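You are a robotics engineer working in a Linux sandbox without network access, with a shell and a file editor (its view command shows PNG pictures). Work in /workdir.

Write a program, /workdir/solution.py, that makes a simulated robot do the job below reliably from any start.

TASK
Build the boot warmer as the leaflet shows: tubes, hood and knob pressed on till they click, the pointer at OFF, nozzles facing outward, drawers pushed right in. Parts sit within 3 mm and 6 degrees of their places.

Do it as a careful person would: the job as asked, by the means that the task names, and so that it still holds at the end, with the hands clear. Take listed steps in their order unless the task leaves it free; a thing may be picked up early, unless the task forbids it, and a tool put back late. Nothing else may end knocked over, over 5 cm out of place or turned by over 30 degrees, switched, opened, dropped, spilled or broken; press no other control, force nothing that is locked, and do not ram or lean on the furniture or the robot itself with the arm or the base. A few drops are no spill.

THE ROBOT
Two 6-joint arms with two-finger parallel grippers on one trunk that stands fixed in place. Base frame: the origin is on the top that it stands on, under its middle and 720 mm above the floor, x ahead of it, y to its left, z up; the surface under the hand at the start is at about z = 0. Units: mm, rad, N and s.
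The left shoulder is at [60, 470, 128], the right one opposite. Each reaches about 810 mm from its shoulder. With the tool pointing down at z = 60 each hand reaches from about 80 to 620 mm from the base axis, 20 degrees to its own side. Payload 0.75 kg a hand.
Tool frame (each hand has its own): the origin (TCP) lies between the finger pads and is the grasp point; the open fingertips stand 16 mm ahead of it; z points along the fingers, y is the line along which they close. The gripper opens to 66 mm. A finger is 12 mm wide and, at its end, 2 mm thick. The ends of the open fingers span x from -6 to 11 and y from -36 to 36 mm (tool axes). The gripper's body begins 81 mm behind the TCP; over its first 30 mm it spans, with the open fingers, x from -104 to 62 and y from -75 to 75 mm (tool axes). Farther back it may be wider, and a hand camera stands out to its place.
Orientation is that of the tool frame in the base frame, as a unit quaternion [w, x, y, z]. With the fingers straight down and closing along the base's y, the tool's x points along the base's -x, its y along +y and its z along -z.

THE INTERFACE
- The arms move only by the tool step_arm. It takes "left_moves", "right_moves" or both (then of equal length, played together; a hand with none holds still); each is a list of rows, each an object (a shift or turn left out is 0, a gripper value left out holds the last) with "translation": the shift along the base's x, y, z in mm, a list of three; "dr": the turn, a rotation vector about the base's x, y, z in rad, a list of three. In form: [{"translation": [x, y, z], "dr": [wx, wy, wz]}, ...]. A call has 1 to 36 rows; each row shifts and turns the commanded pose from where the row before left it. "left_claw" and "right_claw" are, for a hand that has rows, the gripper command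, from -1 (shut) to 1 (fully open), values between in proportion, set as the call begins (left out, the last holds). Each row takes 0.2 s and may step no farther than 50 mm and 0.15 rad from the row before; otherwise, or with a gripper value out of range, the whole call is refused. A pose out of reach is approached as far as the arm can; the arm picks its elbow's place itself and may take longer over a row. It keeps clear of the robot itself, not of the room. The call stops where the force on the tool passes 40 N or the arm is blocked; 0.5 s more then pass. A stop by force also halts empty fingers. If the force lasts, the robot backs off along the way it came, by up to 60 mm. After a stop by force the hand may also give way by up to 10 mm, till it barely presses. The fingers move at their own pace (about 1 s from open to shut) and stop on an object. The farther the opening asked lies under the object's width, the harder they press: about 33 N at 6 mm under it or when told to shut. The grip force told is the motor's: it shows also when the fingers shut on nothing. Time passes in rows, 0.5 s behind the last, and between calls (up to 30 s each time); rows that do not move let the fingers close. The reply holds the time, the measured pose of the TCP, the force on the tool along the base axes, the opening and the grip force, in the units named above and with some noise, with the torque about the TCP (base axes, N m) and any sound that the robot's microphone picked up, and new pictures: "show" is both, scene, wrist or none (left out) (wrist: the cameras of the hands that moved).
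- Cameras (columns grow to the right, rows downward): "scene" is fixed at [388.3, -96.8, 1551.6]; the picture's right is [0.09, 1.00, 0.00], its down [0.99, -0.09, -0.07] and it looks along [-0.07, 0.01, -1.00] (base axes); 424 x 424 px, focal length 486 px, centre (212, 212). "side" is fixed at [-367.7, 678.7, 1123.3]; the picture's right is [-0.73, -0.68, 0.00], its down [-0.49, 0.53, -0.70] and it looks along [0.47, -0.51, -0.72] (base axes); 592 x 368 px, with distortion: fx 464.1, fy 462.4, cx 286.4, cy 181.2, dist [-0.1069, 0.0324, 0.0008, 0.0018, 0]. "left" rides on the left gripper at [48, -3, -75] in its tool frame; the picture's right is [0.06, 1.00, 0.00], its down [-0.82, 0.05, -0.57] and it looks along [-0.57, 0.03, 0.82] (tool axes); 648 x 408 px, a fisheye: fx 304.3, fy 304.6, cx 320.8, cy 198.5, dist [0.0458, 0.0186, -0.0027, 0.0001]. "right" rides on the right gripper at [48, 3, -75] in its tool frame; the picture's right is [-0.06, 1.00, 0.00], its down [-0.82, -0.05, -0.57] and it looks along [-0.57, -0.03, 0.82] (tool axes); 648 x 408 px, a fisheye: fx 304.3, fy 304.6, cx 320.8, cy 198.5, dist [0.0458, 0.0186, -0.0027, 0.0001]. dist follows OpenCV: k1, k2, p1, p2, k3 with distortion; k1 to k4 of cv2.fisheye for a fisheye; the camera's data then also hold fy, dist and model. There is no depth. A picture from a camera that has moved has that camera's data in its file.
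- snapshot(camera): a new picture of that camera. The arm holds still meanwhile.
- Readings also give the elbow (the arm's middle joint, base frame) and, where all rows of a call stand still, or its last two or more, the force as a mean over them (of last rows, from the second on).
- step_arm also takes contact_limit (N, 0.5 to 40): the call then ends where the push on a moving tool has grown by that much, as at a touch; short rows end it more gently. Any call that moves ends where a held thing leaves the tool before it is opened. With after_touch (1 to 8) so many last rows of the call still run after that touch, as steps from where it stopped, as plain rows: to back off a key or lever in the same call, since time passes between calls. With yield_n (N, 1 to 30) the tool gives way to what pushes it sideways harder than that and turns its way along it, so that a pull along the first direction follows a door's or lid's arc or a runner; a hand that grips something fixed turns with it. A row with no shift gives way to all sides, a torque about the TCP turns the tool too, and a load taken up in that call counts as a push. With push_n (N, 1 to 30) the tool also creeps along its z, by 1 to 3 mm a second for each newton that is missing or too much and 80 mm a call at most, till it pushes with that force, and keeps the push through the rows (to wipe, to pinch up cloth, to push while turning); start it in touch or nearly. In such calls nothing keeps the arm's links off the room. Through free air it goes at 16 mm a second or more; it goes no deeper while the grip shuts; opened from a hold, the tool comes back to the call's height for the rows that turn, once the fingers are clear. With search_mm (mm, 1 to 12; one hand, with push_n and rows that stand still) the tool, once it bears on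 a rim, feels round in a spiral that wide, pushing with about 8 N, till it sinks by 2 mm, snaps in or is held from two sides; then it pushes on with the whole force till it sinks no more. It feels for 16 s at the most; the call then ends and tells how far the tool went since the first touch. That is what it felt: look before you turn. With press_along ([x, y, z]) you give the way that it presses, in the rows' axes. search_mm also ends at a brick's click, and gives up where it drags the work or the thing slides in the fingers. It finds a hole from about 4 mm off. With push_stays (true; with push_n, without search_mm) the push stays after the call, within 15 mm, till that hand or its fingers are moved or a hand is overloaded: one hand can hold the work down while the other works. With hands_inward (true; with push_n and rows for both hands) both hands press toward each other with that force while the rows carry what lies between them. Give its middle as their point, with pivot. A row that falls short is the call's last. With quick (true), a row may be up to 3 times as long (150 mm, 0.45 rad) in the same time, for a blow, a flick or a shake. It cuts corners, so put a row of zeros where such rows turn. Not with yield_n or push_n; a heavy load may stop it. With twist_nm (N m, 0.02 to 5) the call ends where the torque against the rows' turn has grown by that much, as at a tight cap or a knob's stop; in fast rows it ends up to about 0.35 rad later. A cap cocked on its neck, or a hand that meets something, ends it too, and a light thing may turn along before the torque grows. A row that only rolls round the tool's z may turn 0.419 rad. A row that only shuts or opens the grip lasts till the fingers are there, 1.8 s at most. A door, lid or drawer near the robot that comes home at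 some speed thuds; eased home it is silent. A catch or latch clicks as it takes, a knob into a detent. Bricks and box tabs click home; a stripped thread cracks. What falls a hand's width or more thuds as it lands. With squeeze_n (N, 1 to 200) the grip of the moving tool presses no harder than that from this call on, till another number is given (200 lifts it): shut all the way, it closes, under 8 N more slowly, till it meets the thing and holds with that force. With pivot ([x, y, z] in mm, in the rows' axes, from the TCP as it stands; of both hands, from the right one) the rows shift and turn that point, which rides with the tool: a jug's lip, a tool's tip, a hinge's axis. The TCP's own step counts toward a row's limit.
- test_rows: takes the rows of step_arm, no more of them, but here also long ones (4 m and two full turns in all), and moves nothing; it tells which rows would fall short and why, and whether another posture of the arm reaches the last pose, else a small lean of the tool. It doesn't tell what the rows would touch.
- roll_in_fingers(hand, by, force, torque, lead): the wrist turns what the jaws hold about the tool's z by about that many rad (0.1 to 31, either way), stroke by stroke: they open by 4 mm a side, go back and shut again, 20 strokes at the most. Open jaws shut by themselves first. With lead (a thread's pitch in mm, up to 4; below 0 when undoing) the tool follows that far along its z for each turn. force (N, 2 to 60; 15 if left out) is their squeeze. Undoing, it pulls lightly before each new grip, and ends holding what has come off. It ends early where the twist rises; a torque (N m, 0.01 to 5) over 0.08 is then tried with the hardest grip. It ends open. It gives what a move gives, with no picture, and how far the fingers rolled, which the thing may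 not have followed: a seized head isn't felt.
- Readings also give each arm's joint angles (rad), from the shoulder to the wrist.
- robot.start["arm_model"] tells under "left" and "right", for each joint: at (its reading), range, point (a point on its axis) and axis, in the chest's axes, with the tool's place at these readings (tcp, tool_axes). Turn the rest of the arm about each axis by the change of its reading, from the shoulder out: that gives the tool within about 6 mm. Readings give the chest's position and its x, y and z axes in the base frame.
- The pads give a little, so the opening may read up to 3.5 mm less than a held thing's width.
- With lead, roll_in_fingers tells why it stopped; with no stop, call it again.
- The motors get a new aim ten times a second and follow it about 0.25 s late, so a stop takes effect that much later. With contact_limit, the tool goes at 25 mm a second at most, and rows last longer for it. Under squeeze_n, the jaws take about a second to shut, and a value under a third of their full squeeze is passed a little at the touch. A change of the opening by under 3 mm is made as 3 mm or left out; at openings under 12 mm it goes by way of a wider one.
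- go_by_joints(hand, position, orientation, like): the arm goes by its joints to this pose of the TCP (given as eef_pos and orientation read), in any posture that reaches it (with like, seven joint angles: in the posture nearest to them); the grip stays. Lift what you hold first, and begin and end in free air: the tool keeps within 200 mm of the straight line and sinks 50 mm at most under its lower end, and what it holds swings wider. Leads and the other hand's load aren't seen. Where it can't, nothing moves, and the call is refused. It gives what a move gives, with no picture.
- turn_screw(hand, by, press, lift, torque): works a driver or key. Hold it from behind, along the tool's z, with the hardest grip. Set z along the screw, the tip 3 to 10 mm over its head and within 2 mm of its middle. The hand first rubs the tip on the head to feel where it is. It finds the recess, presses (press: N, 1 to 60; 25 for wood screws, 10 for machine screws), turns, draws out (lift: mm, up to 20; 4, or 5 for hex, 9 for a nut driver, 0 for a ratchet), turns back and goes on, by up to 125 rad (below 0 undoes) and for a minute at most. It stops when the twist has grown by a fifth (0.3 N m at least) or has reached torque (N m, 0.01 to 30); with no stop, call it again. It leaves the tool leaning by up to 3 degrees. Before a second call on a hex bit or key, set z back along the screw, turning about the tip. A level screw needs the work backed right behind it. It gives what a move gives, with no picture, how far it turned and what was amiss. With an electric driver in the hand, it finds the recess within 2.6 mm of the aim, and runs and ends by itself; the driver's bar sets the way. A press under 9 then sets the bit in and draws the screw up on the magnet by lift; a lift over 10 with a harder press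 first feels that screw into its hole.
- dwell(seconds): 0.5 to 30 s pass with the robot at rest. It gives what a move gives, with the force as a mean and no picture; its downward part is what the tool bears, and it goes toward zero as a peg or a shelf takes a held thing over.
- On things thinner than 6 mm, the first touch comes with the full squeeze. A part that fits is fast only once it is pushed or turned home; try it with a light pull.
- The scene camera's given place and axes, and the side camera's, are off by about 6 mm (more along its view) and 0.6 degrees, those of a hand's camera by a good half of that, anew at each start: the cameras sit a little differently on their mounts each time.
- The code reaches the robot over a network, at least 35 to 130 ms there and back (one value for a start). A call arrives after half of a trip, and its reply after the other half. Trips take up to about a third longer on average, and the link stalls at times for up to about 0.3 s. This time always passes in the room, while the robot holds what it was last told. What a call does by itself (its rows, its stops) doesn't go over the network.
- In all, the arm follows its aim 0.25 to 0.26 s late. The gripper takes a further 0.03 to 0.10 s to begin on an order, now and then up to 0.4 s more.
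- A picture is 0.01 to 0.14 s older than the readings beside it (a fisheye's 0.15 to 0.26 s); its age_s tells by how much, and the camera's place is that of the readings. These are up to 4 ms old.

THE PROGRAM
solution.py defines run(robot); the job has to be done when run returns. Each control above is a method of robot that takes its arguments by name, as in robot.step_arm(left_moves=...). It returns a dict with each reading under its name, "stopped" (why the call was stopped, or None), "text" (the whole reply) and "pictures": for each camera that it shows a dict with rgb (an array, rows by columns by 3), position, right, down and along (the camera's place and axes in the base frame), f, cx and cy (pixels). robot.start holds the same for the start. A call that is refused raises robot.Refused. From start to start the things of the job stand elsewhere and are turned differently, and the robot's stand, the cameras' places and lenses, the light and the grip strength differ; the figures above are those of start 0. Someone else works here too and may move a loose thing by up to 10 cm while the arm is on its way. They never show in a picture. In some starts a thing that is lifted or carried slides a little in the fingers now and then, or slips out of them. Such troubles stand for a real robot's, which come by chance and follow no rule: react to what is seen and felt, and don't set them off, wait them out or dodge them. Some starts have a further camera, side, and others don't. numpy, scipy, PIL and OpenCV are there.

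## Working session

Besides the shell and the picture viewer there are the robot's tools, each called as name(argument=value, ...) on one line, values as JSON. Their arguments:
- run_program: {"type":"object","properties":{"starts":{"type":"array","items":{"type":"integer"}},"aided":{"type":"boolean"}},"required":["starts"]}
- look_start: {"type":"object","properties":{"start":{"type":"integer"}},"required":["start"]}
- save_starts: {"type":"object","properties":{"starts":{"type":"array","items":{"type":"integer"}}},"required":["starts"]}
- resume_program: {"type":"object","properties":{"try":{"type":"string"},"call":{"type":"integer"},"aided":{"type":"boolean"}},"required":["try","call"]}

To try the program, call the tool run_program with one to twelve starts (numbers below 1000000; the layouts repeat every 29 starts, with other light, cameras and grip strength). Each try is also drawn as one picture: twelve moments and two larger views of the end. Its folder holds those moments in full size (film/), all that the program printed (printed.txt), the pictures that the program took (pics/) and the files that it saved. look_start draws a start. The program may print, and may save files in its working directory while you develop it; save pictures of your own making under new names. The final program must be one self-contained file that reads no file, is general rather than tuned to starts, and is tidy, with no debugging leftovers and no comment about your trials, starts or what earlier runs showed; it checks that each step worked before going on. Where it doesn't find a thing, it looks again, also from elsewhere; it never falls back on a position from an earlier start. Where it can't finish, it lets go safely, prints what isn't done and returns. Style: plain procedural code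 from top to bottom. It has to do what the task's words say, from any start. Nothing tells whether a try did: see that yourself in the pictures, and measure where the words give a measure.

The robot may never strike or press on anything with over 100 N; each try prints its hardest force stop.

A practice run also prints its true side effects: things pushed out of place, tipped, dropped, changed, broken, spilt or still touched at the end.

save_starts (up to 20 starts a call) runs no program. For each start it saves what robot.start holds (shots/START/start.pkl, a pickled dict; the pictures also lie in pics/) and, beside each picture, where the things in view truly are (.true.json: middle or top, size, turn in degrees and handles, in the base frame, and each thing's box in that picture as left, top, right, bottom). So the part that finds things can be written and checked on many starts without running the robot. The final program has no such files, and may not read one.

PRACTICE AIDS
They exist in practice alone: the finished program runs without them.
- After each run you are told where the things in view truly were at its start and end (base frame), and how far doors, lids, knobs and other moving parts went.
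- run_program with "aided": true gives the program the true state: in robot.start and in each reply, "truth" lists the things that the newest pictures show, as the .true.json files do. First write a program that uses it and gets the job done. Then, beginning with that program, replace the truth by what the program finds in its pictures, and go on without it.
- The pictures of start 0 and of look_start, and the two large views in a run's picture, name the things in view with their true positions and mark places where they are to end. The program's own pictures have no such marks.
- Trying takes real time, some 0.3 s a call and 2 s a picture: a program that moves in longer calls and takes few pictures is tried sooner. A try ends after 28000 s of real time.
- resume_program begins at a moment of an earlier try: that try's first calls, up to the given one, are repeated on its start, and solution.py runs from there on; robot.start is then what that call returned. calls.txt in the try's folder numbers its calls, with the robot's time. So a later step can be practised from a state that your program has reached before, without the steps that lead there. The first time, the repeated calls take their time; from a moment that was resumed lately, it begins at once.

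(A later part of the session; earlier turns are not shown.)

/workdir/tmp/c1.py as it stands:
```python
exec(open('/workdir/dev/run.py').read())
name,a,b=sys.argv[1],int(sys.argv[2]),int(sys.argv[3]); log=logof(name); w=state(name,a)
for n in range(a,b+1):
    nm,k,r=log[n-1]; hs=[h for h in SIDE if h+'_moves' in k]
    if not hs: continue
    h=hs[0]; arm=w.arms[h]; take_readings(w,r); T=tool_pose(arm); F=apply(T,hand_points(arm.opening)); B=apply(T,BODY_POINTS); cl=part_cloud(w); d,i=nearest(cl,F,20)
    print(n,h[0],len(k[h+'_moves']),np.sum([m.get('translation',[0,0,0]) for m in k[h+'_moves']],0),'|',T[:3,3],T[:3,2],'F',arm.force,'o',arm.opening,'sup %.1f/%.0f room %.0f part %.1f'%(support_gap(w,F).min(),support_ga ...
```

run_program(starts=[70,71,72,73,74,75,76,77,78,79,80,81], aided=true)

```text
start 70: the program ran to its end; ended at 1338 s after 718 calls; force stops 0; side effects: none; picture: runs/025_start70/film.png
truly, at the start (base frame, mm): orange nozzle middle [444.0, 133.0, 24.0], turned -48.0 degrees; orange nozzle middle [439.0, -240.0, 49.0], turned 0.0 degrees; orange nozzle middle [394.0, 221.0, 24.0], turned 156.0 degrees; orange nozzle middle [486.0, -354.0, 40.0], turned -11.0 degrees; white filter cartridge middle [336.0, 304.0, 31.0], turned -131.0 degrees; blue drip drawer middle [142.0, -24.0, 13.0], turned 63.0 degrees; white filter cartridge middle [270.0, -369.0, 31.0], turned 67.0 degrees; blue drip drawer middle [196.0, -250.0, 22.0], turned 64.0 degrees; long air tube middle [419.0, 380.0, 25.0], turned -14.0 degrees; long air tube middle [491.0, -434.0, 24.0], turned -17.0 degrees; short air tube middle [277.0, 511.0, 18.0], turned 120.0 degrees; short air tube middle [344.0, -501.0, 18.0], turned -177.0 degrees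; grey filter hood middle [182.0, 267.0, 22.0], turned -152.0 degrees; red timer knob middle [193.0, -378.0, 15.0], turned -93.0 degrees; boot warmer base middle [345.0, -25.0, 49.0], turned -90.0 degrees; beige work board middle [345.0, -25.0, 14.0], turned -90.0 degrees
truly, at the end (base frame, mm): orange nozzle middle [386.0, 89.0, 241.0], turned 92.0 degrees; orange nozzle middle [388.0, -134.0, 241.0], turned -90.0 degrees; orange nozzle middle [301.0, 87.0, 181.0], turned 89.0 degrees; orange nozzle middle [302.0, -134.0, 181.0], turned -90.0 degrees; white filter cartridge middle [386.0, -22.0, 81.0], turned -89.0 degrees; blue drip drawer middle [344.0, 86.0, 29.0], turned 90.0 degrees; white filter cartridge middle [348.0, -23.0, 81.0], turned 90.0 degrees; blue drip drawer middle [345.0, -132.0, 29.0], turned -90.0 degrees; long air tube middle [387.0, 72.0, 141.0], turned 20.0 degrees; long air tube middle [388.0, -118.0, 141.0], turned -20.0 degrees; short air tube middle [301.0, 72.0, 111.0], turned -118.0 degrees; short air tube middle [302.0, -118.0, 111.0], turned -164.0 degrees; grey filter hood middle [366.0, -23.0, 95.0], turned 90.0 degrees; red timer knob middle [298.0, -23.0, 88.0], turned -90.0 degrees; leaflet middle [619.0, 360.0, 133.0], turned -90.0 degrees; leaflet middle [625.0, -410.0, 133.0], turned -89.0 degrees
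long tube: it is not where it was; trying again

start 71: the program ran to its end; ended at 1454 s after 778 calls; force stops 0; side effects: none; picture: runs/025_start71/film.png
truly, at the start (base frame, mm): orange nozzle middle [439.0, 190.0, 49.0], turned 0.0 degrees; orange nozzle middle [505.0, -123.0, 17.0], turned 142.0 degrees; orange nozzle middle [446.0, 290.0, 24.0], turned -152.0 degrees; orange nozzle middle [500.0, -311.0, 20.0], turned 134.0 degrees; white filter cartridge middle [278.0, 226.0, 31.0], turned 99.0 degrees; blue drip drawer middle [201.0, 108.0, 22.0], turned -75.0 degrees; white filter cartridge middle [350.0, -284.0, 31.0], turned -179.0 degrees; blue drip drawer middle [219.0, -217.0, 22.0], turned -163.0 degrees; long air tube middle [400.0, 396.0, 24.0], turned 175.0 degrees; long air tube middle [458.0, -463.0, 22.0], turned -70.0 degrees; short air tube middle [334.0, 350.0, 27.0], turned 171.0 degrees; short air tube middle [311.0, -462.0, 24.0], turned -156.0 degrees; grey filter hood middle [185.0, 321.0, 22.0], turned 5.0 degrees; red timer knob middle [240.0, -370.0, 18.0], turned -125.0 degrees; boot warmer base middle [345.0, -25.0, 49.0], turned -90.0 degrees; beige work board middle [345.0, -25.0, 14.0], turned -90.0 degrees
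truly, at the end (base frame, mm): orange nozzle middle [303.0, 87.0, 181.0], turned 91.0 degrees; orange nozzle middle [389.0, -134.0, 241.0], turned -91.0 degrees; orange nozzle middle [389.0, 86.0, 241.0], turned 91.0 degrees; orange nozzle middle [303.0, -135.0, 181.0], turned -89.0 degrees; blue drip drawer middle [346.0, 86.0, 29.0], turned 90.0 degrees; white filter cartridge middle [349.0, -24.0, 81.0], turned 90.0 degrees; blue drip drawer middle [347.0, -133.0, 29.0], turned -90.0 degrees; long air tube middle [389.0, 71.0, 141.0], turned 65.0 degrees; long air tube middle [389.0, -119.0, 141.0], turned -118.0 degrees; short air tube middle [303.0, -119.0, 111.0], turned 114.0 degrees; short air tube middle [303.0, 71.0, 111.0], turned 11.0 degrees; grey filter hood middle [368.0, -24.0, 95.0], turned -90.0 degrees; red timer knob middle [300.0, -24.0, 88.0], turned -88.0 degrees; leaflet middle [619.0, 360.0, 133.0], turned -90.0 degrees; leaflet middle [619.0, -410.0, 133.0], turned -90.0 degrees
nozzle: it does not go in; trying again

start 72: the program ran to its end; ended at 1264 s after 640 calls; force stops 0; side effects: none; picture: runs/025_start72/film.png
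truly, at the start (base frame, mm): orange nozzle middle [453.0, 187.0, 30.0], turned 161.0 degrees; orange nozzle middle [337.0, -169.0, 24.0], turned 46.0 degrees; orange nozzle middle [486.0, 314.0, 25.0], turned -18.0 degrees; orange nozzle middle [439.0, -270.0, 49.0], turned 0.0 degrees; white filter cartridge middle [380.0, 290.0, 31.0], turned -81.0 degrees; blue drip drawer middle [175.0, 221.0, 18.0], turned -90.0 degrees; white filter cartridge middle [237.0, -308.0, 31.0], turned -82.0 degrees; blue drip drawer middle [259.0, -177.0, 22.0], turned 140.0 degrees; long air tube middle [450.0, 410.0, 89.0], turned -90.0 degrees; long air tube middle [463.0, -414.0, 22.0], turned -64.0 degrees; short air tube middle [336.0, 344.0, 27.0], turned -66.0 degrees; short air tube middle [293.0, -416.0, 22.0], turned -11.0 degrees; grey filter hood middle [266.0, 425.0, 25.0], turned -99.0 degrees; red timer knob middle [150.0, -213.0, 9.0], turned 43.0 degrees; boot warmer base middle [345.0, 25.0, 49.0], turned -90.0 degrees; beige work board middle [345.0, 25.0, 14.0], turned -90.0 degrees
truly, at the end (base frame, mm): orange nozzle middle [388.0, 136.0, 241.0], turned 90.0 degrees; orange nozzle middle [302.0, 135.0, 181.0], turned 90.0 degrees; orange nozzle middle [388.0, -87.0, 241.0], turned -90.0 degrees; orange nozzle middle [303.0, -86.0, 181.0], turned -90.0 degrees; white filter cartridge middle [349.0, 24.0, 81.0], turned -90.0 degrees; blue drip drawer middle [346.0, 134.0, 29.0], turned 90.0 degrees; white filter cartridge middle [386.0, 24.0, 81.0], turned 90.0 degrees; blue drip drawer middle [346.0, -84.0, 29.0], turned -90.0 degrees; long air tube middle [388.0, 120.0, 141.0], turned 28.0 degrees; long air tube middle [388.0, -70.0, 141.0], turned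 149.0 degrees; short air tube middle [302.0, -70.0, 111.0], turned 120.0 degrees; short air tube middle [302.0, 120.0, 111.0], turned -134.0 degrees; grey filter hood middle [367.0, 25.0, 95.0], turned 89.0 degrees; red timer knob middle [299.0, 25.0, 88.0], turned -90.0 degrees; leaflet middle [619.0, 410.0, 133.0], turned -90.0 degrees; leaflet middle [619.0, -360.0, 133.0], turned -90.0 degrees

start 73: the program ran to its end; ended at 1339 s after 698 calls; force stops 0; side effects: none; picture: runs/025_start73/film.png
truly, at the start (base frame, mm): orange nozzle middle [439.0, 240.0, 49.0], turned 0.0 degrees; orange nozzle middle [379.0, -156.0, 24.0], turned -4.0 degrees; orange nozzle middle [388.0, 290.0, 24.0], turned -80.0 degrees; orange nozzle middle [500.0, -287.0, 21.0], turned 138.0 degrees; white filter cartridge middle [330.0, 357.0, 31.0], turned 1.0 degrees; blue drip drawer middle [190.0, 229.0, 20.0], turned 114.0 degrees; white filter cartridge middle [228.0, -441.0, 22.0], turned 118.0 degrees; blue drip drawer middle [196.0, -165.0, 22.0], turned -99.0 degrees; long air tube middle [453.0, 481.0, 17.0], turned 59.0 degrees; long air tube middle [425.0, -398.0, 25.0], turned -103.0 degrees; short air tube middle [311.0, 450.0, 24.0], turned 9.0 degrees; short air tube middle [292.0, -348.0, 27.0], turned 105.0 degrees; grey filter hood middle [240.0, 375.0, 25.0], turned 0.0 degrees; red timer knob middle [212.0, -306.0, 18.0], turned -3.0 degrees; boot warmer base middle [345.0, 25.0, 49.0], turned -90.0 degrees; beige work board middle [345.0, 25.0, 14.0], turned -90.0 degrees
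truly, at the end (base frame, mm): orange nozzle middle [303.0, 136.0, 181.0], turned 90.0 degrees; orange nozzle middle [388.0, -87.0, 241.0], turned -92.0 degrees; orange nozzle middle [302.0, -86.0, 181.0], turned -90.0 degrees; orange nozzle middle [388.0, 135.0, 241.0], turned 92.0 degrees; white filter cartridge middle [348.0, 25.0, 81.0], turned -90.0 degrees; blue drip drawer middle [346.0, 134.0, 29.0], turned 90.0 degrees; white filter cartridge middle [386.0, 25.0, 81.0], turned -90.0 degrees; blue drip drawer middle [346.0, -84.0, 29.0], turned -90.0 degrees; long air tube middle [388.0, 120.0, 141.0], turned 165.0 degrees; long air tube middle [388.0, -70.0, 141.0], turned -99.0 degrees; short air tube middle [302.0, 120.0, 111.0], turned 84.0 degrees; short air tube middle [302.0, -70.0, 111.0], turned -118.0 degrees; grey filter hood middle [367.0, 25.0, 95.0], turned -90.0 degrees; red timer knob middle [299.0, 25.0, 88.0], turned -88.0 degrees; leaflet middle [619.0, -334.0, 133.0], turned -93.0 degrees; leaflet middle [619.0, 410.0, 133.0], turned -90.0 degrees
drawer: it is not where it was; trying again

start 74: the program ran to its end; ended at 1473 s after 730 calls; force stops 0; side effects: none; picture: runs/025_start74/film.png
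truly, at the start (base frame, mm): orange nozzle middle [503.0, 147.0, 21.0], turned -132.0 degrees; orange nozzle middle [486.0, -229.0, 20.0], turned -94.0 degrees; orange nozzle middle [439.0, 270.0, 49.0], turned 0.0 degrees; orange nozzle middle [485.0, -359.0, 21.0], turned 19.0 degrees; white filter cartridge middle [526.0, 84.0, 10.0], turned 33.0 degrees; blue drip drawer middle [220.0, 205.0, 22.0], turned -114.0 degrees; white filter cartridge middle [238.0, -422.0, 31.0], turned 166.0 degrees; blue drip drawer middle [254.0, -238.0, 22.0], turned -172.0 degrees; long air tube middle [396.0, 494.0, 17.0], turned -4.0 degrees; long air tube middle [450.0, -410.0, 89.0], turned -90.0 degrees; short air tube middle [323.0, 336.0, 27.0], turned -38.0 degrees; short air tube middle [343.0, -487.0, 18.0], turned -123.0 degrees; grey filter hood middle [196.0, 338.0, 24.0], turned -41.0 degrees; red timer knob middle [156.0, -343.0, 9.0], turned 106.0 degrees; leaflet middle [619.0, 360.0, 133.0], turned -90.0 degrees; boot warmer base middle [345.0, -25.0, 49.0], turned -90.0 degrees
truly, at the end (base frame, mm): orange nozzle middle [304.0, -137.0, 181.0], turned -89.0 degrees; orange nozzle middle [389.0, -138.0, 241.0], turned -91.0 degrees; orange nozzle middle [303.0, 84.0, 181.0], turned 90.0 degrees; orange nozzle middle [389.0, 84.0, 241.0], turned 89.0 degrees; white filter cartridge middle [387.0, -26.0, 81.0], turned 90.0 degrees; blue drip drawer middle [346.0, 82.0, 29.0], turned 90.0 degrees; white filter cartridge middle [349.0, -27.0, 81.0], turned -90.0 degrees; blue drip drawer middle [346.0, -136.0, 29.0], turned -90.0 degrees; long air tube middle [389.0, 68.0, 141.0], turned -140.0 degrees; long air tube middle [389.0, -122.0, 141.0], turned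 -100.0 degrees; short air tube middle [303.0, 68.0, 111.0], turned 148.0 degrees; short air tube middle [303.0, -122.0, 111.0], turned -172.0 degrees; grey filter hood middle [368.0, -27.0, 95.0], turned -90.0 degrees; red timer knob middle [300.0, -27.0, 88.0], turned -90.0 degrees; leaflet middle [619.0, 360.0, 133.0], turned -90.0 degrees; leaflet middle [619.0, -410.0, 133.0], turned -90.0 degrees
nozzle: it is not where it was; trying again

start 75: the program ran to its end; ended at 1292 s after 646 calls; force stops 0; side effects: none; picture: runs/025_start75/film.png
truly, at the start (base frame, mm): orange nozzle middle [389.0, 240.0, 49.0], turned 0.0 degrees; orange nozzle middle [322.0, -183.0, 24.0], turned 39.0 degrees; orange nozzle middle [436.0, 306.0, 21.0], turned 13.0 degrees; orange nozzle middle [406.0, -278.0, 26.0], turned -85.0 degrees; white filter cartridge middle [134.0, 341.0, 27.0], turned 154.0 degrees; blue drip drawer middle [190.0, 263.0, 22.0], turned 127.0 degrees; white filter cartridge middle [88.0, -330.0, 22.0], turned -39.0 degrees; blue drip drawer middle [140.0, -150.0, 21.0], turned -154.0 degrees; long air tube middle [400.0, 410.0, 89.0], turned -90.0 degrees; long air tube middle [400.0, -360.0, 89.0], turned -90.0 degrees; short air tube middle [309.0, 461.0, 23.0], turned 103.0 degrees; short air tube middle [272.0, -365.0, 27.0], turned 23.0 degrees; grey filter hood middle [231.0, 435.0, 25.0], turned 160.0 degrees; red timer knob middle [229.0, -297.0, 18.0], turned 61.0 degrees; boot warmer base middle [295.0, 25.0, 49.0], turned -90.0 degrees; beige work board middle [295.0, 25.0, 14.0], turned -90.0 degrees
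truly, at the end (base frame, mm): orange nozzle middle [252.0, -87.0, 181.0], turned -89.0 degrees; orange nozzle middle [339.0, -86.0, 241.0], turned -90.0 degrees; orange nozzle middle [339.0, 136.0, 241.0], turned 88.0 degrees; orange nozzle middle [253.0, 136.0, 181.0], turned 89.0 degrees; white filter cartridge middle [298.0, 25.0, 81.0], turned 90.0 degrees; blue drip drawer middle [296.0, 134.0, 29.0], turned 90.0 degrees; white filter cartridge middle [336.0, 25.0, 81.0], turned 90.0 degrees; blue drip drawer middle [296.0, -84.0, 29.0], turned -90.0 degrees; long air tube middle [338.0, 120.0, 141.0], turned -86.0 degrees; long air tube middle [338.0, -70.0, 141.0], turned -54.0 degrees; short air tube middle [252.0, 120.0, 111.0], turned 65.0 degrees; short air tube middle [252.0, -70.0, 111.0], turned -174.0 degrees; grey filter hood middle [317.0, 25.0, 95.0], turned 90.0 degrees; red timer knob middle [249.0, 25.0, 88.0], turned -90.0 degrees; leaflet middle [569.0, -360.0, 133.0], turned -90.0 degrees; leaflet middle [569.0, 410.0, 133.0], turned -90.0 degrees
nozzle: stopped in row 7 (left hand): the held thing left the tool; the commanded pose is now the measured one; trying again

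start 76: the program ran to its end; ended at 1419 s after 724 calls; force stops 0; side effects: none; picture: runs/025_start76/film.png
truly, at the start (base frame, mm): orange nozzle middle [439.0, 140.0, 49.0], turned 0.0 degrees; orange nozzle middle [357.0, -363.0, 30.0], turned 176.0 degrees; orange nozzle middle [439.0, 220.0, 49.0], turned 0.0 degrees; orange nozzle middle [410.0, -415.0, 24.0], turned 113.0 degrees; white filter cartridge middle [355.0, 375.0, 10.0], turned 1.0 degrees; blue drip drawer middle [295.0, 155.0, 22.0], turned -4.0 degrees; white filter cartridge middle [395.0, -539.0, 22.0], turned -66.0 degrees; blue drip drawer middle [188.0, -279.0, 20.0], turned 38.0 degrees; long air tube middle [450.0, 310.0, 89.0], turned -90.0 degrees; long air tube middle [475.0, -493.0, 25.0], turned -180.0 degrees; short air tube middle [349.0, 252.0, 27.0], turned -150.0 degrees; short air tube middle [342.0, -472.0, 26.0], turned -5.0 degrees; grey filter hood middle [236.0, 348.0, 23.0], turned 77.0 degrees; red timer knob middle [240.0, -420.0, 18.0], turned -125.0 degrees; leaflet middle [619.0, 310.0, 133.0], turned -90.0 degrees; boot warmer base middle [345.0, -75.0, 49.0], turned -90.0 degrees
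truly, at the end (base frame, mm): orange nozzle middle [302.0, -184.0, 181.0], turned -90.0 degrees; orange nozzle middle [388.0, 37.0, 241.0], turned 90.0 degrees; orange nozzle middle [302.0, 37.0, 181.0], turned 90.0 degrees; orange nozzle middle [388.0, -184.0, 241.0], turned -90.0 degrees; blue drip drawer middle [345.0, 36.0, 29.0], turned 90.0 degrees; white filter cartridge middle [348.0, -73.0, 81.0], turned 90.0 degrees; blue drip drawer middle [345.0, -182.0, 29.0], turned -90.0 degrees; long air tube middle [388.0, 22.0, 141.0], turned -125.0 degrees; long air tube middle [388.0, -168.0, 141.0], turned 170.0 degrees; short air tube middle [302.0, -168.0, 111.0], turned 151.0 degrees; short air tube middle [302.0, 22.0, 111.0], turned -170.0 degrees; grey filter hood middle [367.0, -73.0, 95.0], turned -90.0 degrees; red timer knob middle [299.0, -73.0, 88.0], turned -90.0 degrees; leaflet middle [619.0, -460.0, 133.0], turned -90.0 degrees; leaflet middle [619.0, 310.0, 133.0], turned -90.0 degrees; boot warmer base middle [345.0, -73.0, 49.0], turned -90.0 degrees

start 77: the program ran to its end; ended at 1315 s after 665 calls; force stops 0; side effects: none; picture: runs/025_start77/film.png
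truly, at the start (base frame, mm): orange nozzle middle [370.0, 294.0, 24.0], turned 144.0 degrees; orange nozzle middle [456.0, -175.0, 30.0], turned -153.0 degrees; orange nozzle middle [455.0, 307.0, 24.0], turned -145.0 degrees; orange nozzle middle [439.0, -320.0, 49.0], turned 0.0 degrees; white filter cartridge middle [251.0, 283.0, 31.0], turned 12.0 degrees; blue drip drawer middle [167.0, 183.0, 18.0], turned -70.0 degrees; white filter cartridge middle [300.0, -498.0, 22.0], turned -161.0 degrees; blue drip drawer middle [192.0, -194.0, 21.0], turned -60.0 degrees; long air tube middle [450.0, 360.0, 89.0], turned -91.0 degrees; long air tube middle [450.0, -410.0, 89.0], turned -90.0 degrees; short air tube middle [306.0, 455.0, 18.0], turned 87.0 degrees; short air tube middle [385.0, -457.0, 24.0], turned -133.0 degrees; grey filter hood middle [202.0, 372.0, 21.0], turned -29.0 degrees; red timer knob middle [201.0, -365.0, 18.0], turned 41.0 degrees; boot warmer base middle [345.0, -25.0, 49.0], turned -90.0 degrees; beige work board middle [345.0, -25.0, 14.0], turned -90.0 degrees
truly, at the end (base frame, mm): orange nozzle middle [302.0, 86.0, 181.0], turned 90.0 degrees; orange nozzle middle [388.0, -136.0, 241.0], turned -89.0 degrees; orange nozzle middle [388.0, 86.0, 241.0], turned 89.0 degrees; orange nozzle middle [302.0, -135.0, 181.0], turned -90.0 degrees; white filter cartridge middle [386.0, -25.0, 81.0], turned 90.0 degrees; blue drip drawer middle [346.0, 84.0, 29.0], turned 90.0 degrees; white filter cartridge middle [349.0, -25.0, 81.0], turned -90.0 degrees; blue drip drawer middle [346.0, -134.0, 29.0], turned -90.0 degrees; long air tube middle [388.0, 70.0, 141.0], turned -116.0 degrees; long air tube middle [388.0, -120.0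, 141.0], turned -178.0 degrees; short air tube middle [302.0, 70.0, 111.0], turned -12.0 degrees; short air tube middle [302.0, -120.0, 111.0], turned -176.0 degrees; grey filter hood middle [367.0, -25.0, 95.0], turned -89.0 degrees; red timer knob middle [299.0, -25.0, 88.0], turned -89.0 degrees; leaflet middle [608.0, -391.0, 133.0], turned -89.0 degrees; leaflet middle [619.0, 360.0, 133.0], turned -90.0 degrees
hood: the fingers do not get round it; trying again

start 78: the program ran to its end; ended at 1132 s after 599 calls; force stops 0; side effects: none; picture: runs/025_start78/film.png
truly, at the start (base frame, mm): orange nozzle middle [439.0, 190.0, 49.0], turned 0.0 degrees; orange nozzle middle [371.0, -226.0, 24.0], turned -37.0 degrees; orange nozzle middle [431.0, 295.0, 24.0], turned -125.0 degrees; orange nozzle middle [499.0, -267.0, 20.0], turned 142.0 degrees; white filter cartridge middle [338.0, 250.0, 31.0], turned -157.0 degrees; blue drip drawer middle [200.0, 121.0, 22.0], turned 73.0 degrees; white filter cartridge middle [327.0, -263.0, 31.0], turned 179.0 degrees; blue drip drawer middle [245.0, -239.0, 22.0], turned -90.0 degrees; long air tube middle [379.0, 436.0, 18.0], turned 89.0 degrees; long air tube middle [437.0, -468.0, 22.0], turned -67.0 degrees; short air tube middle [297.0, 347.0, 27.0], turned -36.0 degrees; short air tube middle [307.0, -481.0, 20.0], turned 164.0 degrees; grey filter hood middle [203.0, 346.0, 25.0], turned -71.0 degrees; red timer knob middle [255.0, -339.0, 18.0], turned 127.0 degrees; boot warmer base middle [345.0, -25.0, 49.0], turned -90.0 degrees; beige work board middle [345.0, -25.0, 14.0], turned -90.0 degrees
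truly, at the end (base frame, mm): orange nozzle middle [303.0, 86.0, 181.0], turned 90.0 degrees; orange nozzle middle [302.0, -135.0, 181.0], turned -90.0 degrees; orange nozzle middle [388.0, 86.0, 241.0], turned 89.0 degrees; orange nozzle middle [388.0, -136.0, 241.0], turned -90.0 degrees; white filter cartridge middle [386.0, -25.0, 81.0], turned -91.0 degrees; blue drip drawer middle [346.0, 84.0, 29.0], turned 90.0 degrees; white filter cartridge middle [349.0, -25.0, 81.0], turned 90.0 degrees; blue drip drawer middle [346.0, -134.0, 29.0], turned -90.0 degrees; long air tube middle [388.0, 70.0, 141.0], turned -168.0 degrees; long air tube middle [388.0, -120.0, 141.0], turned -101.0 degrees; short air tube middle [302.0, 70.0, 111.0], turned 159.0 degrees; short air tube middle [302.0, -120.0, 111.0], turned -100.0 degrees; grey filter hood middle [367.0, -25.0, 95.0], turned 90.0 degrees; red timer knob middle [299.0, -25.0, 88.0], turned -90.0 degrees; leaflet middle [619.0, 360.0, 133.0], turned -90.0 degrees; leaflet middle [620.0, -410.0, 133.0], turned -90.0 degrees

start 79: the program ran to its end; ended at 1223 s after 661 calls; force stops 0; side effects: none; picture: runs/025_start79/film.png
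truly, at the start (base frame, mm): orange nozzle middle [389.0, 240.0, 49.0], turned 0.0 degrees; orange nozzle middle [301.0, -148.0, 24.0], turned -7.0 degrees; orange nozzle middle [389.0, 320.0, 49.0], turned 0.0 degrees; orange nozzle middle [389.0, -270.0, 49.0], turned 0.0 degrees; white filter cartridge middle [419.0, 92.0, 31.0], turned 47.0 degrees; blue drip drawer middle [56.0, 256.0, 13.0], turned 101.0 degrees; white filter cartridge middle [227.0, -348.0, 31.0], turned 49.0 degrees; blue drip drawer middle [143.0, -166.0, 21.0], turned -125.0 degrees; long air tube middle [330.0, 546.0, 17.0], turned -7.0 degrees; long air tube middle [387.0, -458.0, 18.0], turned 103.0 degrees; short air tube middle [271.0, 434.0, 26.0], turned 178.0 degrees; short air tube middle [251.0, -429.0, 18.0], turned -58.0 degrees; grey filter hood middle [230.0, 364.0, 25.0], turned -93.0 degrees; red timer knob middle [142.0, -310.0, 15.0], turned -149.0 degrees; boot warmer base middle [295.0, 25.0, 49.0], turned -90.0 degrees; beige work board middle [295.0, 25.0, 14.0], turned -90.0 degrees
truly, at the end (base frame, mm): orange nozzle middle [252.0, 136.0, 181.0], turned 91.0 degrees; orange nozzle middle [339.0, -87.0, 241.0], turned -90.0 degrees; orange nozzle middle [339.0, 135.0, 241.0], turned 91.0 degrees; orange nozzle middle [253.0, -86.0, 181.0], turned -90.0 degrees; white filter cartridge middle [299.0, 25.0, 81.0], turned -90.0 degrees; blue drip drawer middle [296.0, -84.0, 29.0], turned -90.0 degrees; white filter cartridge middle [336.0, 25.0, 81.0], turned -90.0 degrees; blue drip drawer middle [296.0, 134.0, 29.0], turned 90.0 degrees; long air tube middle [338.0, 120.0, 141.0], turned -151.0 degrees; long air tube middle [338.0, -70.0, 141.0], turned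 87.0 degrees; short air tube middle [252.0, 120.0, 111.0], turned 109.0 degrees; short air tube middle [252.0, -70.0, 111.0], turned -156.0 degrees; grey filter hood middle [317.0, 25.0, 95.0], turned 90.0 degrees; red timer knob middle [249.0, 25.0, 88.0], turned -89.0 degrees; leaflet middle [569.0, -360.0, 133.0], turned -90.0 degrees; leaflet middle [569.0, 410.0, 133.0], turned -90.0 degrees

start 80: the program ran to its end; ended at 1394 s after 678 calls; force stops 0; side effects: none; picture: runs/025_start80/film.png
truly, at the start (base frame, mm): orange nozzle middle [518.0, 129.0, 21.0], turned -29.0 degrees; orange nozzle middle [439.0, -240.0, 49.0], turned 0.0 degrees; orange nozzle middle [439.0, 270.0, 49.0], turned 0.0 degrees; orange nozzle middle [480.0, -270.0, 21.0], turned -49.0 degrees; white filter cartridge middle [323.0, 228.0, 31.0], turned -22.0 degrees; blue drip drawer middle [179.0, 98.0, 19.0], turned 115.0 degrees; white filter cartridge middle [327.0, -371.0, 31.0], turned -72.0 degrees; blue drip drawer middle [332.0, -248.0, 22.0], turned -83.0 degrees; long air tube middle [501.0, 324.0, 22.0], turned -4.0 degrees; long air tube middle [450.0, -410.0, 89.0], turned -90.0 degrees; short air tube middle [402.0, 300.0, 27.0], turned -76.0 degrees; short air tube middle [319.0, -537.0, 18.0], turned 56.0 degrees; grey filter hood middle [244.0, 301.0, 25.0], turned 175.0 degrees; red timer knob middle [261.0, -389.0, 18.0], turned -37.0 degrees; boot warmer base middle [345.0, -25.0, 49.0], turned -90.0 degrees; beige work board middle [345.0, -25.0, 14.0], turned -90.0 degrees
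truly, at the end (base frame, mm): orange nozzle middle [388.0, 86.0, 241.0], turned 92.0 degrees; orange nozzle middle [302.0, -136.0, 181.0], turned -90.0 degrees; orange nozzle middle [303.0, 86.0, 181.0], turned 90.0 degrees; orange nozzle middle [388.0, -136.0, 241.0], turned -90.0 degrees; white filter cartridge middle [387.0, -25.0, 81.0], turned 90.0 degrees; blue drip drawer middle [345.0, 85.0, 29.0], turned 90.0 degrees; white filter cartridge middle [349.0, -24.0, 81.0], turned -90.0 degrees; blue drip drawer middle [346.0, -134.0, 29.0], turned -90.0 degrees; long air tube middle [388.0, 70.0, 141.0], turned 60.0 degrees; long air tube middle [388.0, -120.0, 141.0], turned -70.0 degrees; short air tube middle [302.0, 70.0, 111.0], turned 125.0 degrees; short air tube middle [302.0, -120.0, 111.0], turned -134.0 degrees; grey filter hood middle [367.0, -25.0, 95.0], turned 90.0 degrees; red timer knob middle [299.0, -25.0, 88.0], turned -89.0 degrees; leaflet middle [619.0, -410.0, 133.0], turned -90.0 degrees; leaflet middle [620.0, 360.0, 133.0], turned -90.0 degrees
drawer: it is not where it was; trying again
nozzle: there is no way to move the nozzle; trying again

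start 81: the program ran to its end; ended at 1153 s after 621 calls; force stops 0; side effects: none; picture: runs/025_start81/film.png
truly, at the start (base frame, mm): orange nozzle middle [441.0, 181.0, 49.0], turned -171.0 degrees; orange nozzle middle [439.0, -240.0, 49.0], turned 0.0 degrees; orange nozzle middle [514.0, 250.0, 21.0], turned 42.0 degrees; orange nozzle middle [442.0, -352.0, 24.0], turned 160.0 degrees; white filter cartridge middle [254.0, 416.0, 27.0], turned 82.0 degrees; blue drip drawer middle [237.0, 171.0, 22.0], turned 13.0 degrees; white filter cartridge middle [375.0, -342.0, 31.0], turned -142.0 degrees; blue drip drawer middle [206.0, -259.0, 22.0], turned 74.0 degrees; long air tube middle [456.0, 402.0, 24.0], turned -164.0 degrees; long air tube middle [504.0, -410.0, 17.0], turned -1.0 degrees; short air tube middle [327.0, 361.0, 27.0], turned 170.0 degrees; short air tube middle [310.0, -565.0, 18.0], turned -106.0 degrees; grey filter hood middle [205.0, 285.0, 25.0], turned 71.0 degrees; red timer knob middle [260.0, -393.0, 18.0], turned 2.0 degrees; boot warmer base middle [345.0, -25.0, 49.0], turned -90.0 degrees; beige work board middle [345.0, -25.0, 14.0], turned -90.0 degrees
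truly, at the end (base frame, mm): orange nozzle middle [302.0, 85.0, 181.0], turned 90.0 degrees; orange nozzle middle [302.0, -136.0, 181.0], turned -90.0 degrees; orange nozzle middle [388.0, 86.0, 241.0], turned 90.0 degrees; orange nozzle middle [389.0, -136.0, 241.0], turned -89.0 degrees; white filter cartridge middle [386.0, -26.0, 81.0], turned -90.0 degrees; blue drip drawer middle [346.0, 84.0, 29.0], turned 90.0 degrees; white filter cartridge middle [349.0, -26.0, 81.0], turned -90.0 degrees; blue drip drawer middle [346.0, -134.0, 29.0], turned -90.0 degrees; long air tube middle [388.0, 70.0, 141.0], turned 56.0 degrees; long air tube middle [388.0, -120.0, 141.0], turned -28.0 degrees; short air tube middle [302.0, 70.0, 111.0], turned 82.0 degrees; short air tube middle [302.0, -120.0, 111.0], turned -127.0 degrees; grey filter hood middle [367.0, -25.0, 95.0], turned -90.0 degrees; red timer knob middle [299.0, -25.0, 88.0], turned -90.0 degrees; leaflet middle [620.0, -410.0, 133.0], turned -90.0 degrees; leaflet middle [619.0, 360.0, 133.0], turned -90.0 degrees
```

```bash
cd /workdir; ls; grep -c "^ok" tmp/mc_a.txt; grep "BAD" tmp/mc_a.txt | cut -c1-200; grep "!R" tmp/mc_a.txt | wc -l; grep "END\|!!\|MEND\|pop" runs/025*/out.txt | cut -c10-150
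```

```text
__pycache__
dev
pics
runs
shots
solution.py
src
src_v1
src_v2
src_v3
src_v4
start0
tmp
393
BAD 345 lay 8 K [-101 -310   18] [-0. -0. -1.] 10s Kr>f:16.3/142 Kr>f:16.1/128 vary vary vary !!NOWAY K [array([-176, -112,   14])]
BAD 359 lay 13 K [-138 -378   18] [-0. -0. -1.] 7s Kr>f:16.5/142 Kr>f:14.9/128 vary vary vary !!NOWAY K [array([-176, -112,   14])]
BAD 373 lay 15 K [-212 -348   14] [1. 0. 0.] 4s vary vary vary !!NOWAY K [array([-212, -348,   14])]
BAD 377 lay 21 C [104  90  31] [-0. -0. -1.] 35s vary vary vary !!NOWAY C [array([104,  90,  31])]
BAD 387 lay 9 K [-221 -297    9] [-0. -0. -1.] 13s Kr>f:15.4/142 vary vary vary !!NOWAY K [array([-176, -112,   14])]
0
start70/out.txt:!! TROUBLE #393 it is not where it was
start70/out.txt:   crooked nozzle 1.3588228364588861 False MEND
start70/out.txt:END #718 t=1338 cpu=260 mem=268 []
start71/out.txt:!! TROUBLE #691 it does not go in
start71/out.txt:   crooked knob 1.2432237179680166 True MEND
start71/out.txt:== #757 t=1412 knob right cost 0.8 grip 209 from [-45.5   1.6  88.7] to MEND [-45.    1.2  79.5]
start71/out.txt:END #778 t=1454 cpu=291 mem=283 []
start72/out.txt:END #640 t=1264 cpu=241 mem=284 []
start73/out.txt:!! TROUBLE #101 it is not where it was
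start73/out.txt:END #698 t=1339 cpu=257 mem=278 []
start74/out.txt:   crooked nozzle 0.7307938604550479 False MEND
start74/out.txt:   crooked nozzle 1.055464168769667 False MEND
start74/out.txt:!! TROUBLE #668 it is not where it was
start74/out.txt:END #730 t=1473 cpu=255 mem=273 []
start75/out.txt:   crooked knob 1.7549668206304292 True MEND
start75/out.txt:== #298 t=640 knob left cost 0.3 grip 103 from [-46.2   0.1  88.6] to MEND [-46.1   0.   79.5]
start75/out.txt:!! TROUBLE #463 stopped in row 7 (left hand): the held thing left the tool; the commanded pose is now the measured one
start75/out.txt:END #646 t=1292 cpu=248 mem=285 []
start76/out.txt:END #724 t=1419 cpu=260 mem=281 []
start77/out.txt:!! TROUBLE #245 the fingers do not get round it
start77/out.txt:END #665 t=1315 cpu=253 mem=281 []
start78/out.txt:END #599 t=1131 cpu=217 mem=280 []
start79/out.txt:END #661 t=1224 cpu=236 mem=278 []
start80/out.txt:!! TROUBLE #124 it is not where it was
start80/out.txt:!! TROUBLE #590 there is no way to move the nozzle
start80/out.txt:END #678 t=1394 cpu=259 mem=283 []
start81/out.txt:END #621 t=1153 cpu=212 mem=274 []
```

```bash
cd /workdir && export OMP_NUM_THREADS=1 OPENBLAS_NUM_THREADS=1 && grep "^== " runs/025_start71/out.txt | tail -9 | cut -c1-140; awk '/^== #/{n=substr($2,2)+0; if(n<691) s=""} {s=s"\n"$0} /TROUBLE #691/{print s; exit}' runs/025_start71/out.txt | grep -v feed | cut -c1-150 | head -70
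```

```text
== #447 t=842 nozzle left cost 0.1 grip 4 from [ 93.6 215.4  49.4] to seat [-42.5  94.6 159.7]
== #481 t=903 nozzle left cost 3.8 grip 494 from [100.5 315.2  24. ] to seat [ 43.3  94.2 219.7]
== #517 t=962 nozzle right cost 10.9 grip 481 from [ 155.7 -286.4   20. ] to flat [ -33.7 -233.    32.9]
== #542 t=1009 nozzle right cost 2.9 grip 722 from [ -20.7 -255.7   31.4] to seat [-43.1 -95.9 159.7]
== #575 t=1077 nozzle right cost 13.1 grip 486 from [159.7 -98.5  17.5] to flat [-188.4  -85.2   23.9]
== #599 t=1128 nozzle right cost 3.8 grip 722 from [-187.4 -111.7   20.8] to seat [ 43.4 -95.1 219.7]
== #717 t=1301 nozzle right cost 1.6 grip 207 from [ 29.5 -85.5 242.1] to seat [ 43.6 -94.4 219.7]
== #747 inspect
== #757 t=1412 knob right cost 0.8 grip 209 from [-45.5   1.6  88.7] to MEND [-45.    1.2  79.5]

== #599 t=1128 nozzle right cost 3.8 grip 722 from [-187.4 -111.7   20.8] to seat [ 43.4 -95.1 219.7]
   seen 0.56 [-0.2  0.5  0.  -0.2 -0.4  0.4] err[-0.6 -0.2  0.2] yaw -45/-45 tilt 115/115
   seen 0.47 [-0.1  0.3  0.   0.2 -0.5  0.1] err[-0.4 -0.7  0.3] yaw -45/-45 tilt 114/115
   at [ 0.3 -0.1  0.5  0.2 -1.3 -1.3] [-0.9 -1.4  3.3]
   shut 26.9 28.742665000000006 [0.  1.  0.3]
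   held 0.36 99 [-2.5 -1.8 -0.8 -1.1 -0.9  0.5] open 26.9 err[1.5 0.8 1.6] yaw -43/-42 tilt 116/116
   held 0.46 212 [-0.4 -3.4  0.2 -0.5  0.8 -0.6] open 26.2 err[ 0.4 -2.5 -2. ] yaw -91/-85 tilt 5/6
   support 0.56 399 [-0.1  0.2 -0.   0.7 -0.1  1.2] 2
   held 0.43 190 [ 0.8 -0.1  0.3 -0.1 -0.4  0.2] open 26.2 err[-0.4 -1.9 -2.4] yaw -89/-84 tilt 2/6
   support 0.46 1053 [-0.1  0.3 -0.   1.   0.   1.4] 2
   mouth [0. 0.] [-0.3 -0.1 21.3] [ 0.2 -0.6 -2.7]
      press 12 [0.6 0.  9.4] [-0.3 -1.  11.8] [ 1.  -0.8 -0. ]
      press 14 [ 1.  -0.4  9.2] [-1.7 -2.2 15.4] [ 1.  -0.8 -0.1]
      press 16 [ 1.5 -0.6  8.9] [-0.4 -1.5 16.1] [ 1.  -0.9 -0.1]
      eased [ 1.3 -0.6  9. ] [ 3.1  0.3 -0.2] [-1.  0. -1.]
   held 0.43 200 [ 0.1 -0.1 -0.7 -0.1  0.1  0.1] open 26.2 err[ 0.4 -2.1 -2.6] yaw -90/-84 tilt 1/8
   support 0.49 1047 [-0.1  0.2  0.   0.7  0.1  1.5] 2
   mouth [-1.5  0. ] [ 0.  -0.2 20.9] [1.4 1.3 2.4]
      press 12 [ 0.4 -0.1  9.3] [ 0.4 -1.4 12.3] [ 1.2  0.1 -0.4]
      press 14 [ 0.8 -0.5  9.1] [-1.  -1.5 12.8] [ 1.2 -0.  -0.4]
      press 16 [ 1.5 -1.1  8.7] [-0.1 -0.7 15.3] [ 1.3 -0.2 -0.5]
      eased [ 1.6 -1.3  9. ] [2.8 0.9 2. ] [-0. -0. -1.]
   held 0.45 212 [ 0.1  0.3 -0.9  0.1  0.1 -0.1] open 26.2 err[ 0.6 -2.1 -2.4] yaw -90/-85 tilt 0/7
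   support 0.49 1074 [-0.1  0.2 -0.   0.7  0.3  1.4] 2
   mouth [1.5 0. ] [-0.3 -0.2 21.1] [-2.5 -0.9 -0.1]
      press 12 [1.4 0.3 9.3] [-1.8 -1.  12.4] [ 1.4 -0.3 -0.3]
      press 14 [ 1.9 -0.3  8.9] [-0.1 -1.1 13.8] [ 1.6 -0.8 -0.3]
      press 16 [ 1.9 -0.4  8.7] [ 1.9 -0.7 15.5] [ 1.7 -1.2 -0.2]
      eased [ 1.8 -0.4  8.9] [2.7 1.3 1.4] [-1.  0. -0.]
   held 0.44 208 [ 0.3  0.1 -0.5  0.1 -0.   0. ] open 26.2 err[ 0.7 -2.6 -2.4] yaw -89/-85 tilt 0/7
   support 0.49 1119 [-0.1  0.2 -0.   0.8  0.5  0.7] 2
   mouth [ 0.  -1.5] [ 0.3 -0.2 20.5] [-4.5 -0.9 -1.5]
      press 12 [ 2.   0.2 10.2] [ 0.7  0.3 11.8] [ 0.7 -0.4 -0.2]
      press 14 [ 2.2  0.1 10.1] [ 1.   0.2 13.1] [ 0.7 -0.3 -0.2]
      press 16 [ 2.5 -0.2 10. ] [-0.2 -0.5 17.1] [ 0.7 -0.2 -0.3]
      eased [ 2.6 -0.3 10.3] [0.5 0.1 1.7] [-0.  0. -0.]
   held 0.43 195 [ 0.5  0.6  0.1  0.2 -0.3  0.2] open 26.2 err[ 0.3 -2.2 -2.6] yaw -89/-85 tilt 0/6
   support 0.49 1134 [-0.1  0.2 -0.   0.8  0.5  1.2] 2
   mouth [0.  1.5] [ 0.3 -0.6 21.6] [-3.6 -0.8 -0.7]
      press 12 [0.1 0.3 9.8] [ 0.4 -0.  13.5] [ 1.1 -0.3 -0.1]
      press 14 [ 0.4 -0.1  9.7] [-0.9 -0.2 12.8] [ 1.1 -0.3 -0.1]
      press 16 [ 0.6 -0.5  9.6] [-0.7 -2.5 16. ] [ 1.2 -0.5 -0.1]
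      eased [ 0.4 -0.5  9.7] [2.8 0.5 1. ] [-0. -0. -0.]
!! TROUBLE #691 it does not go in
```

```bash
cd /workdir && export OMP_NUM_THREADS=1 OPENBLAS_NUM_THREADS=1 && grep "placed knob" runs/025_start7[15]/out.txt | cut -c10-170; grep -B4 -A1 "TROUBLE #245" runs/025_start77/out.txt | cut -c1-150; python3 tmp/c1.py 025_start77 234 246; grep "placed nozzle\|MEND\|^== .*nozzle\|!!" runs/025_start74/out.txt | cut -c1-150
```

```text
start71/out.txt:   placed knob 0.70 [ 0.2 -0.2 -0.9 -0.3 -0.1  1.4] err[ 0.1 -0.7  2.1] yaw 89/-89 tilt 0/0
start71/out.txt:   placed knob 0.66 [ 0.3 -1.   7.5  0.5  0.5  0.1] err[-0.5  0.8  1.1] yaw 98/-89 tilt 1/0
start71/out.txt:   placed knob 0.85 [ 0.4  0.  -0.2 -0.1  0.2  0.2] err[-0.9  0.4  0.9] yaw 90/-88 tilt 0/0
start75/out.txt:   placed knob 0.76 [-0.2 -1.  10.8  0.3 -0.  -0.3] err[-0.3 -0.1  0.4] yaw 101/-79 tilt 1/0
start75/out.txt:   placed knob 0.85 [ 0.2 -0.5 10.5  0.2  0.2 -0. ] err[0.2 0.5 0.6] yaw 101/-79 tilt 0/0
start75/out.txt:   placed knob 0.73 [ 0.1  0.1 -0.  -0.  -0.1  0.6] err[ 0.6 -0.2  1.6] yaw 90/-90 tilt 0/0
start75/out.txt:   placed knob 0.86 [-0.3  0.6  0.2  0.   0.   0.4] err[ 0.1 -0.1  0.6] yaw 90/-90 tilt 1/0
   #242 None ['head pan, tilt: [0.01, 1.075]']
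   #243 None ['head pan, tilt: [0.01, 1.075]']
   #244 None ['head pan, tilt: [0.01, 1.075]']
   #245 None ['head pan, tilt: [0.01, 1.075]']
!! TROUBLE #245 the fingers do not get round it
   #246 None ['head pan, tilt: [0.01, 1.075]']
234 l 4 [-15.3  -0.4  28.6] | [  3.   -1.2 159.8] [ 0.5 -0.  -0.9] F [ 0.5 -1.  -2.2] o 65.9 sup 59.9/105 room 180 part 100.0 
235 l 34 [-66.8 473.  -49.8] | [-70.4 476.  123.9] [-0.  -0.6 -0.8] F [ 2.8  0.9 -1.2] o 65.9 sup 100.2/139 room 82 part 100.0 
236 l 4 [-53.7 -24.4 -27.5] | [-124.6  451.7   96.1] [-0.1 -0.6 -0.8] F [ 2.7  0.3 -2.4] o 65.9 sup 76.2/96 room 32 part 100.0 
237 l 3 [ -2.   -9.2 -32.4] | [-128.4  442.    67.6] [-0.2 -0.6 -0.8] F [0.4 0.8 0.8] o 65.9 sup 48.1/68 room 31 part 100.0 
238 l 4 [ -2.4  -8.7 -15.9] | [-128.8  435.9   57.4] [-0.2 -0.6 -0.8] F [0.5 1.7 3.4] o 65.7 sup 37.6/57 room 30 part 11.4 ho
239 l 2 [ -3.8 -12.8 -20.4] | [-128.9  435.8   57.3] [-0.2 -0.6 -0.8] F [1.1 0.8 2.4] o 65.7 sup 37.5/56 room 30 part 11.4 ho
240 l 2 [ -3.6 -12.8 -20.3] | [-129.   435.8   57.2] [-0.2 -0.6 -0.8] F [1.4 1.1 2.9] o 65.7 sup 37.4/56 room 30 part 11.4 ho
241 l 2 [ -3.5 -12.7 -20.2] | [-129.   435.7   57.2] [-0.2 -0.6 -0.8] F [2.2 1.7 2.5] o 65.5 sup 37.4/56 room 30 part 11.3 ho
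242 l 3 [ -5.5 -19.8 -29.6] | [-129.1  435.7   57.1] [-0.2 -0.6 -0.8] F [1.4 1.7 3.4] o 65.5 sup 37.3/56 room 30 part 11.2 ho
243 l 3 [ -5.4 -19.8 -29.5] | [-129.1  435.7   57.1] [-0.2 -0.6 -0.8] F [2.3 1.1 2.9] o 65.5 sup 37.3/56 room 30 part 11.2 ho
244 l 3 [ -5.3 -19.7 -29.5] | [-129.1  435.7   57.1] [-0.2 -0.6 -0.8] F [1.6 0.5 2.6] o 65.5 sup 37.3/56 room 30 part 11.2 ho
245 l 3 [ -5.3 -19.7 -29.5] | [-129.2  435.7   56.9] [-0.2 -0.6 -0.8] F [1.8 1.4 2. ] o 65.5 sup 37.1/56 room 30 part 11.0 ho
246 l 1 [1.9 1.4 2.2] | [-129.1  435.7   56.9] [-0.2 -0.6 -0.8] F [2.1 0.6 2. ] o 65.5 sup 37.1/56 room 30 part 11.0 ho
== #449 t=894 nozzle left cost 0.0 grip 4 from [ 93.8 295.3  49.1] to seat [-42.   93.1 159.7]
   placed nozzle 0.73 [ 0.7 -0.2  0.9  0.8  0.8 -0.2] err[0.2 0.7 0.5] yaw 91/90 tilt 1/0
== #483 t=946 nozzle right cost 2.2 grip 163 from [ 141.5 -203.7   19.8] to seat [ 43.6 -97.  219.7]
   placed nozzle 0.86 [ 0.4  0.2 -0.6  0.1 -0.4 -0.6] err[-0.7  0.2  0.6] yaw -91/-91 tilt 0/0
== #514 t=993 nozzle right cost 2.2 grip 64 from [ 139.6 -334.5   21. ] to seat [ 43.2  93.5 219.7]
   placed nozzle 0.82 [-0.1 -0.4 -3.9  1.8 -2.5  1.6] err[-0.5 -0.7 -0.2] yaw 86/85 tilt 0/0
   placed nozzle 0.72 [ 0.7  0.6 -4.4  0.6 -0.4  0.5] err[-0.6 -0.1  0.1] yaw 86/85 tilt 1/0
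   crooked nozzle 0.7307938604550479 False MEND
== #554 t=1080 nozzle left cost 0.6 grip 6 from [ 45.  109.3 241.8] to seat [ 43.2  92.9 219.7]
   placed nozzle 0.63 [ 0.  -0.2 -6.1  0.5 -0.2  0.7] err[0.3 0.2 0.8] yaw 84/83 tilt 0/0
   placed nozzle 0.64 [ 1.3  0.7 -6.3  0.7  1.   0.6] err[0.  0.5 0.1] yaw 84/83 tilt 2/0
   crooked nozzle 1.055464168769667 False MEND
== #595 t=1151 nozzle left cost 0.6 grip 6 from [ 45.  109.4 241.9] to seat [ 43.7  93.1 219.7]
   placed nozzle 0.57 [ 0.9 -0.6 -0.   1.2  1.2  2.4] err[-0.6  0.7  2.6] yaw 90/89 tilt 1/0
   placed nozzle 0.68 [ 0.6  0.2 -0.1  0.3  0.4 -0.2] err[-0.2  0.4  0.3] yaw 90/89 tilt 1/0
== #637 t=1222 nozzle left cost 13.8 grip 939 from [158.3 172.5  21.4] to flat [-174.3  187.    23.9]
== #663 t=1276 nozzle right cost 2.8 grip 180 from [-188.4  161.7   22.7] to seat [-42.2 -96.9 159.7]
!! TROUBLE #668 it is not where it was
== #682 t=1340 nozzle right cost 2.7 grip 612 from [-213.5  187.3   14.6] to seat [-42.2 -96.8 159.7]
   placed nozzle 0.85 [-1.2  0.5  0.6 -0.6 -0.1  1.2] err[-0.6 -0.3  0.7] yaw -89/-89 tilt 1/0
   placed nozzle 0.74 [-0.2  0.4 -1.3 -0.1  0.9 -0.3] err[-0.2  0.1  0.2] yaw 89/89 tilt 0/0
   placed nozzle 0.71 [ 0.   0.3 -0.2 -0.   1.2 -0.6] err[-0.8  0.3  0.2] yaw 90/90 tilt 0/0
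   placed nozzle 0.60 [ 0.6  0.4 -0.2  1.6  0.3  0.1] err[ 0.6 -0.5  0.7] yaw -90/-91 tilt 1/0
   placed nozzle 0.63 [0.6 0.6 1.8 0.3 0.4 0.1] err[ 0.2 -0.4  0.6] yaw -88/-89 tilt 1/0
```

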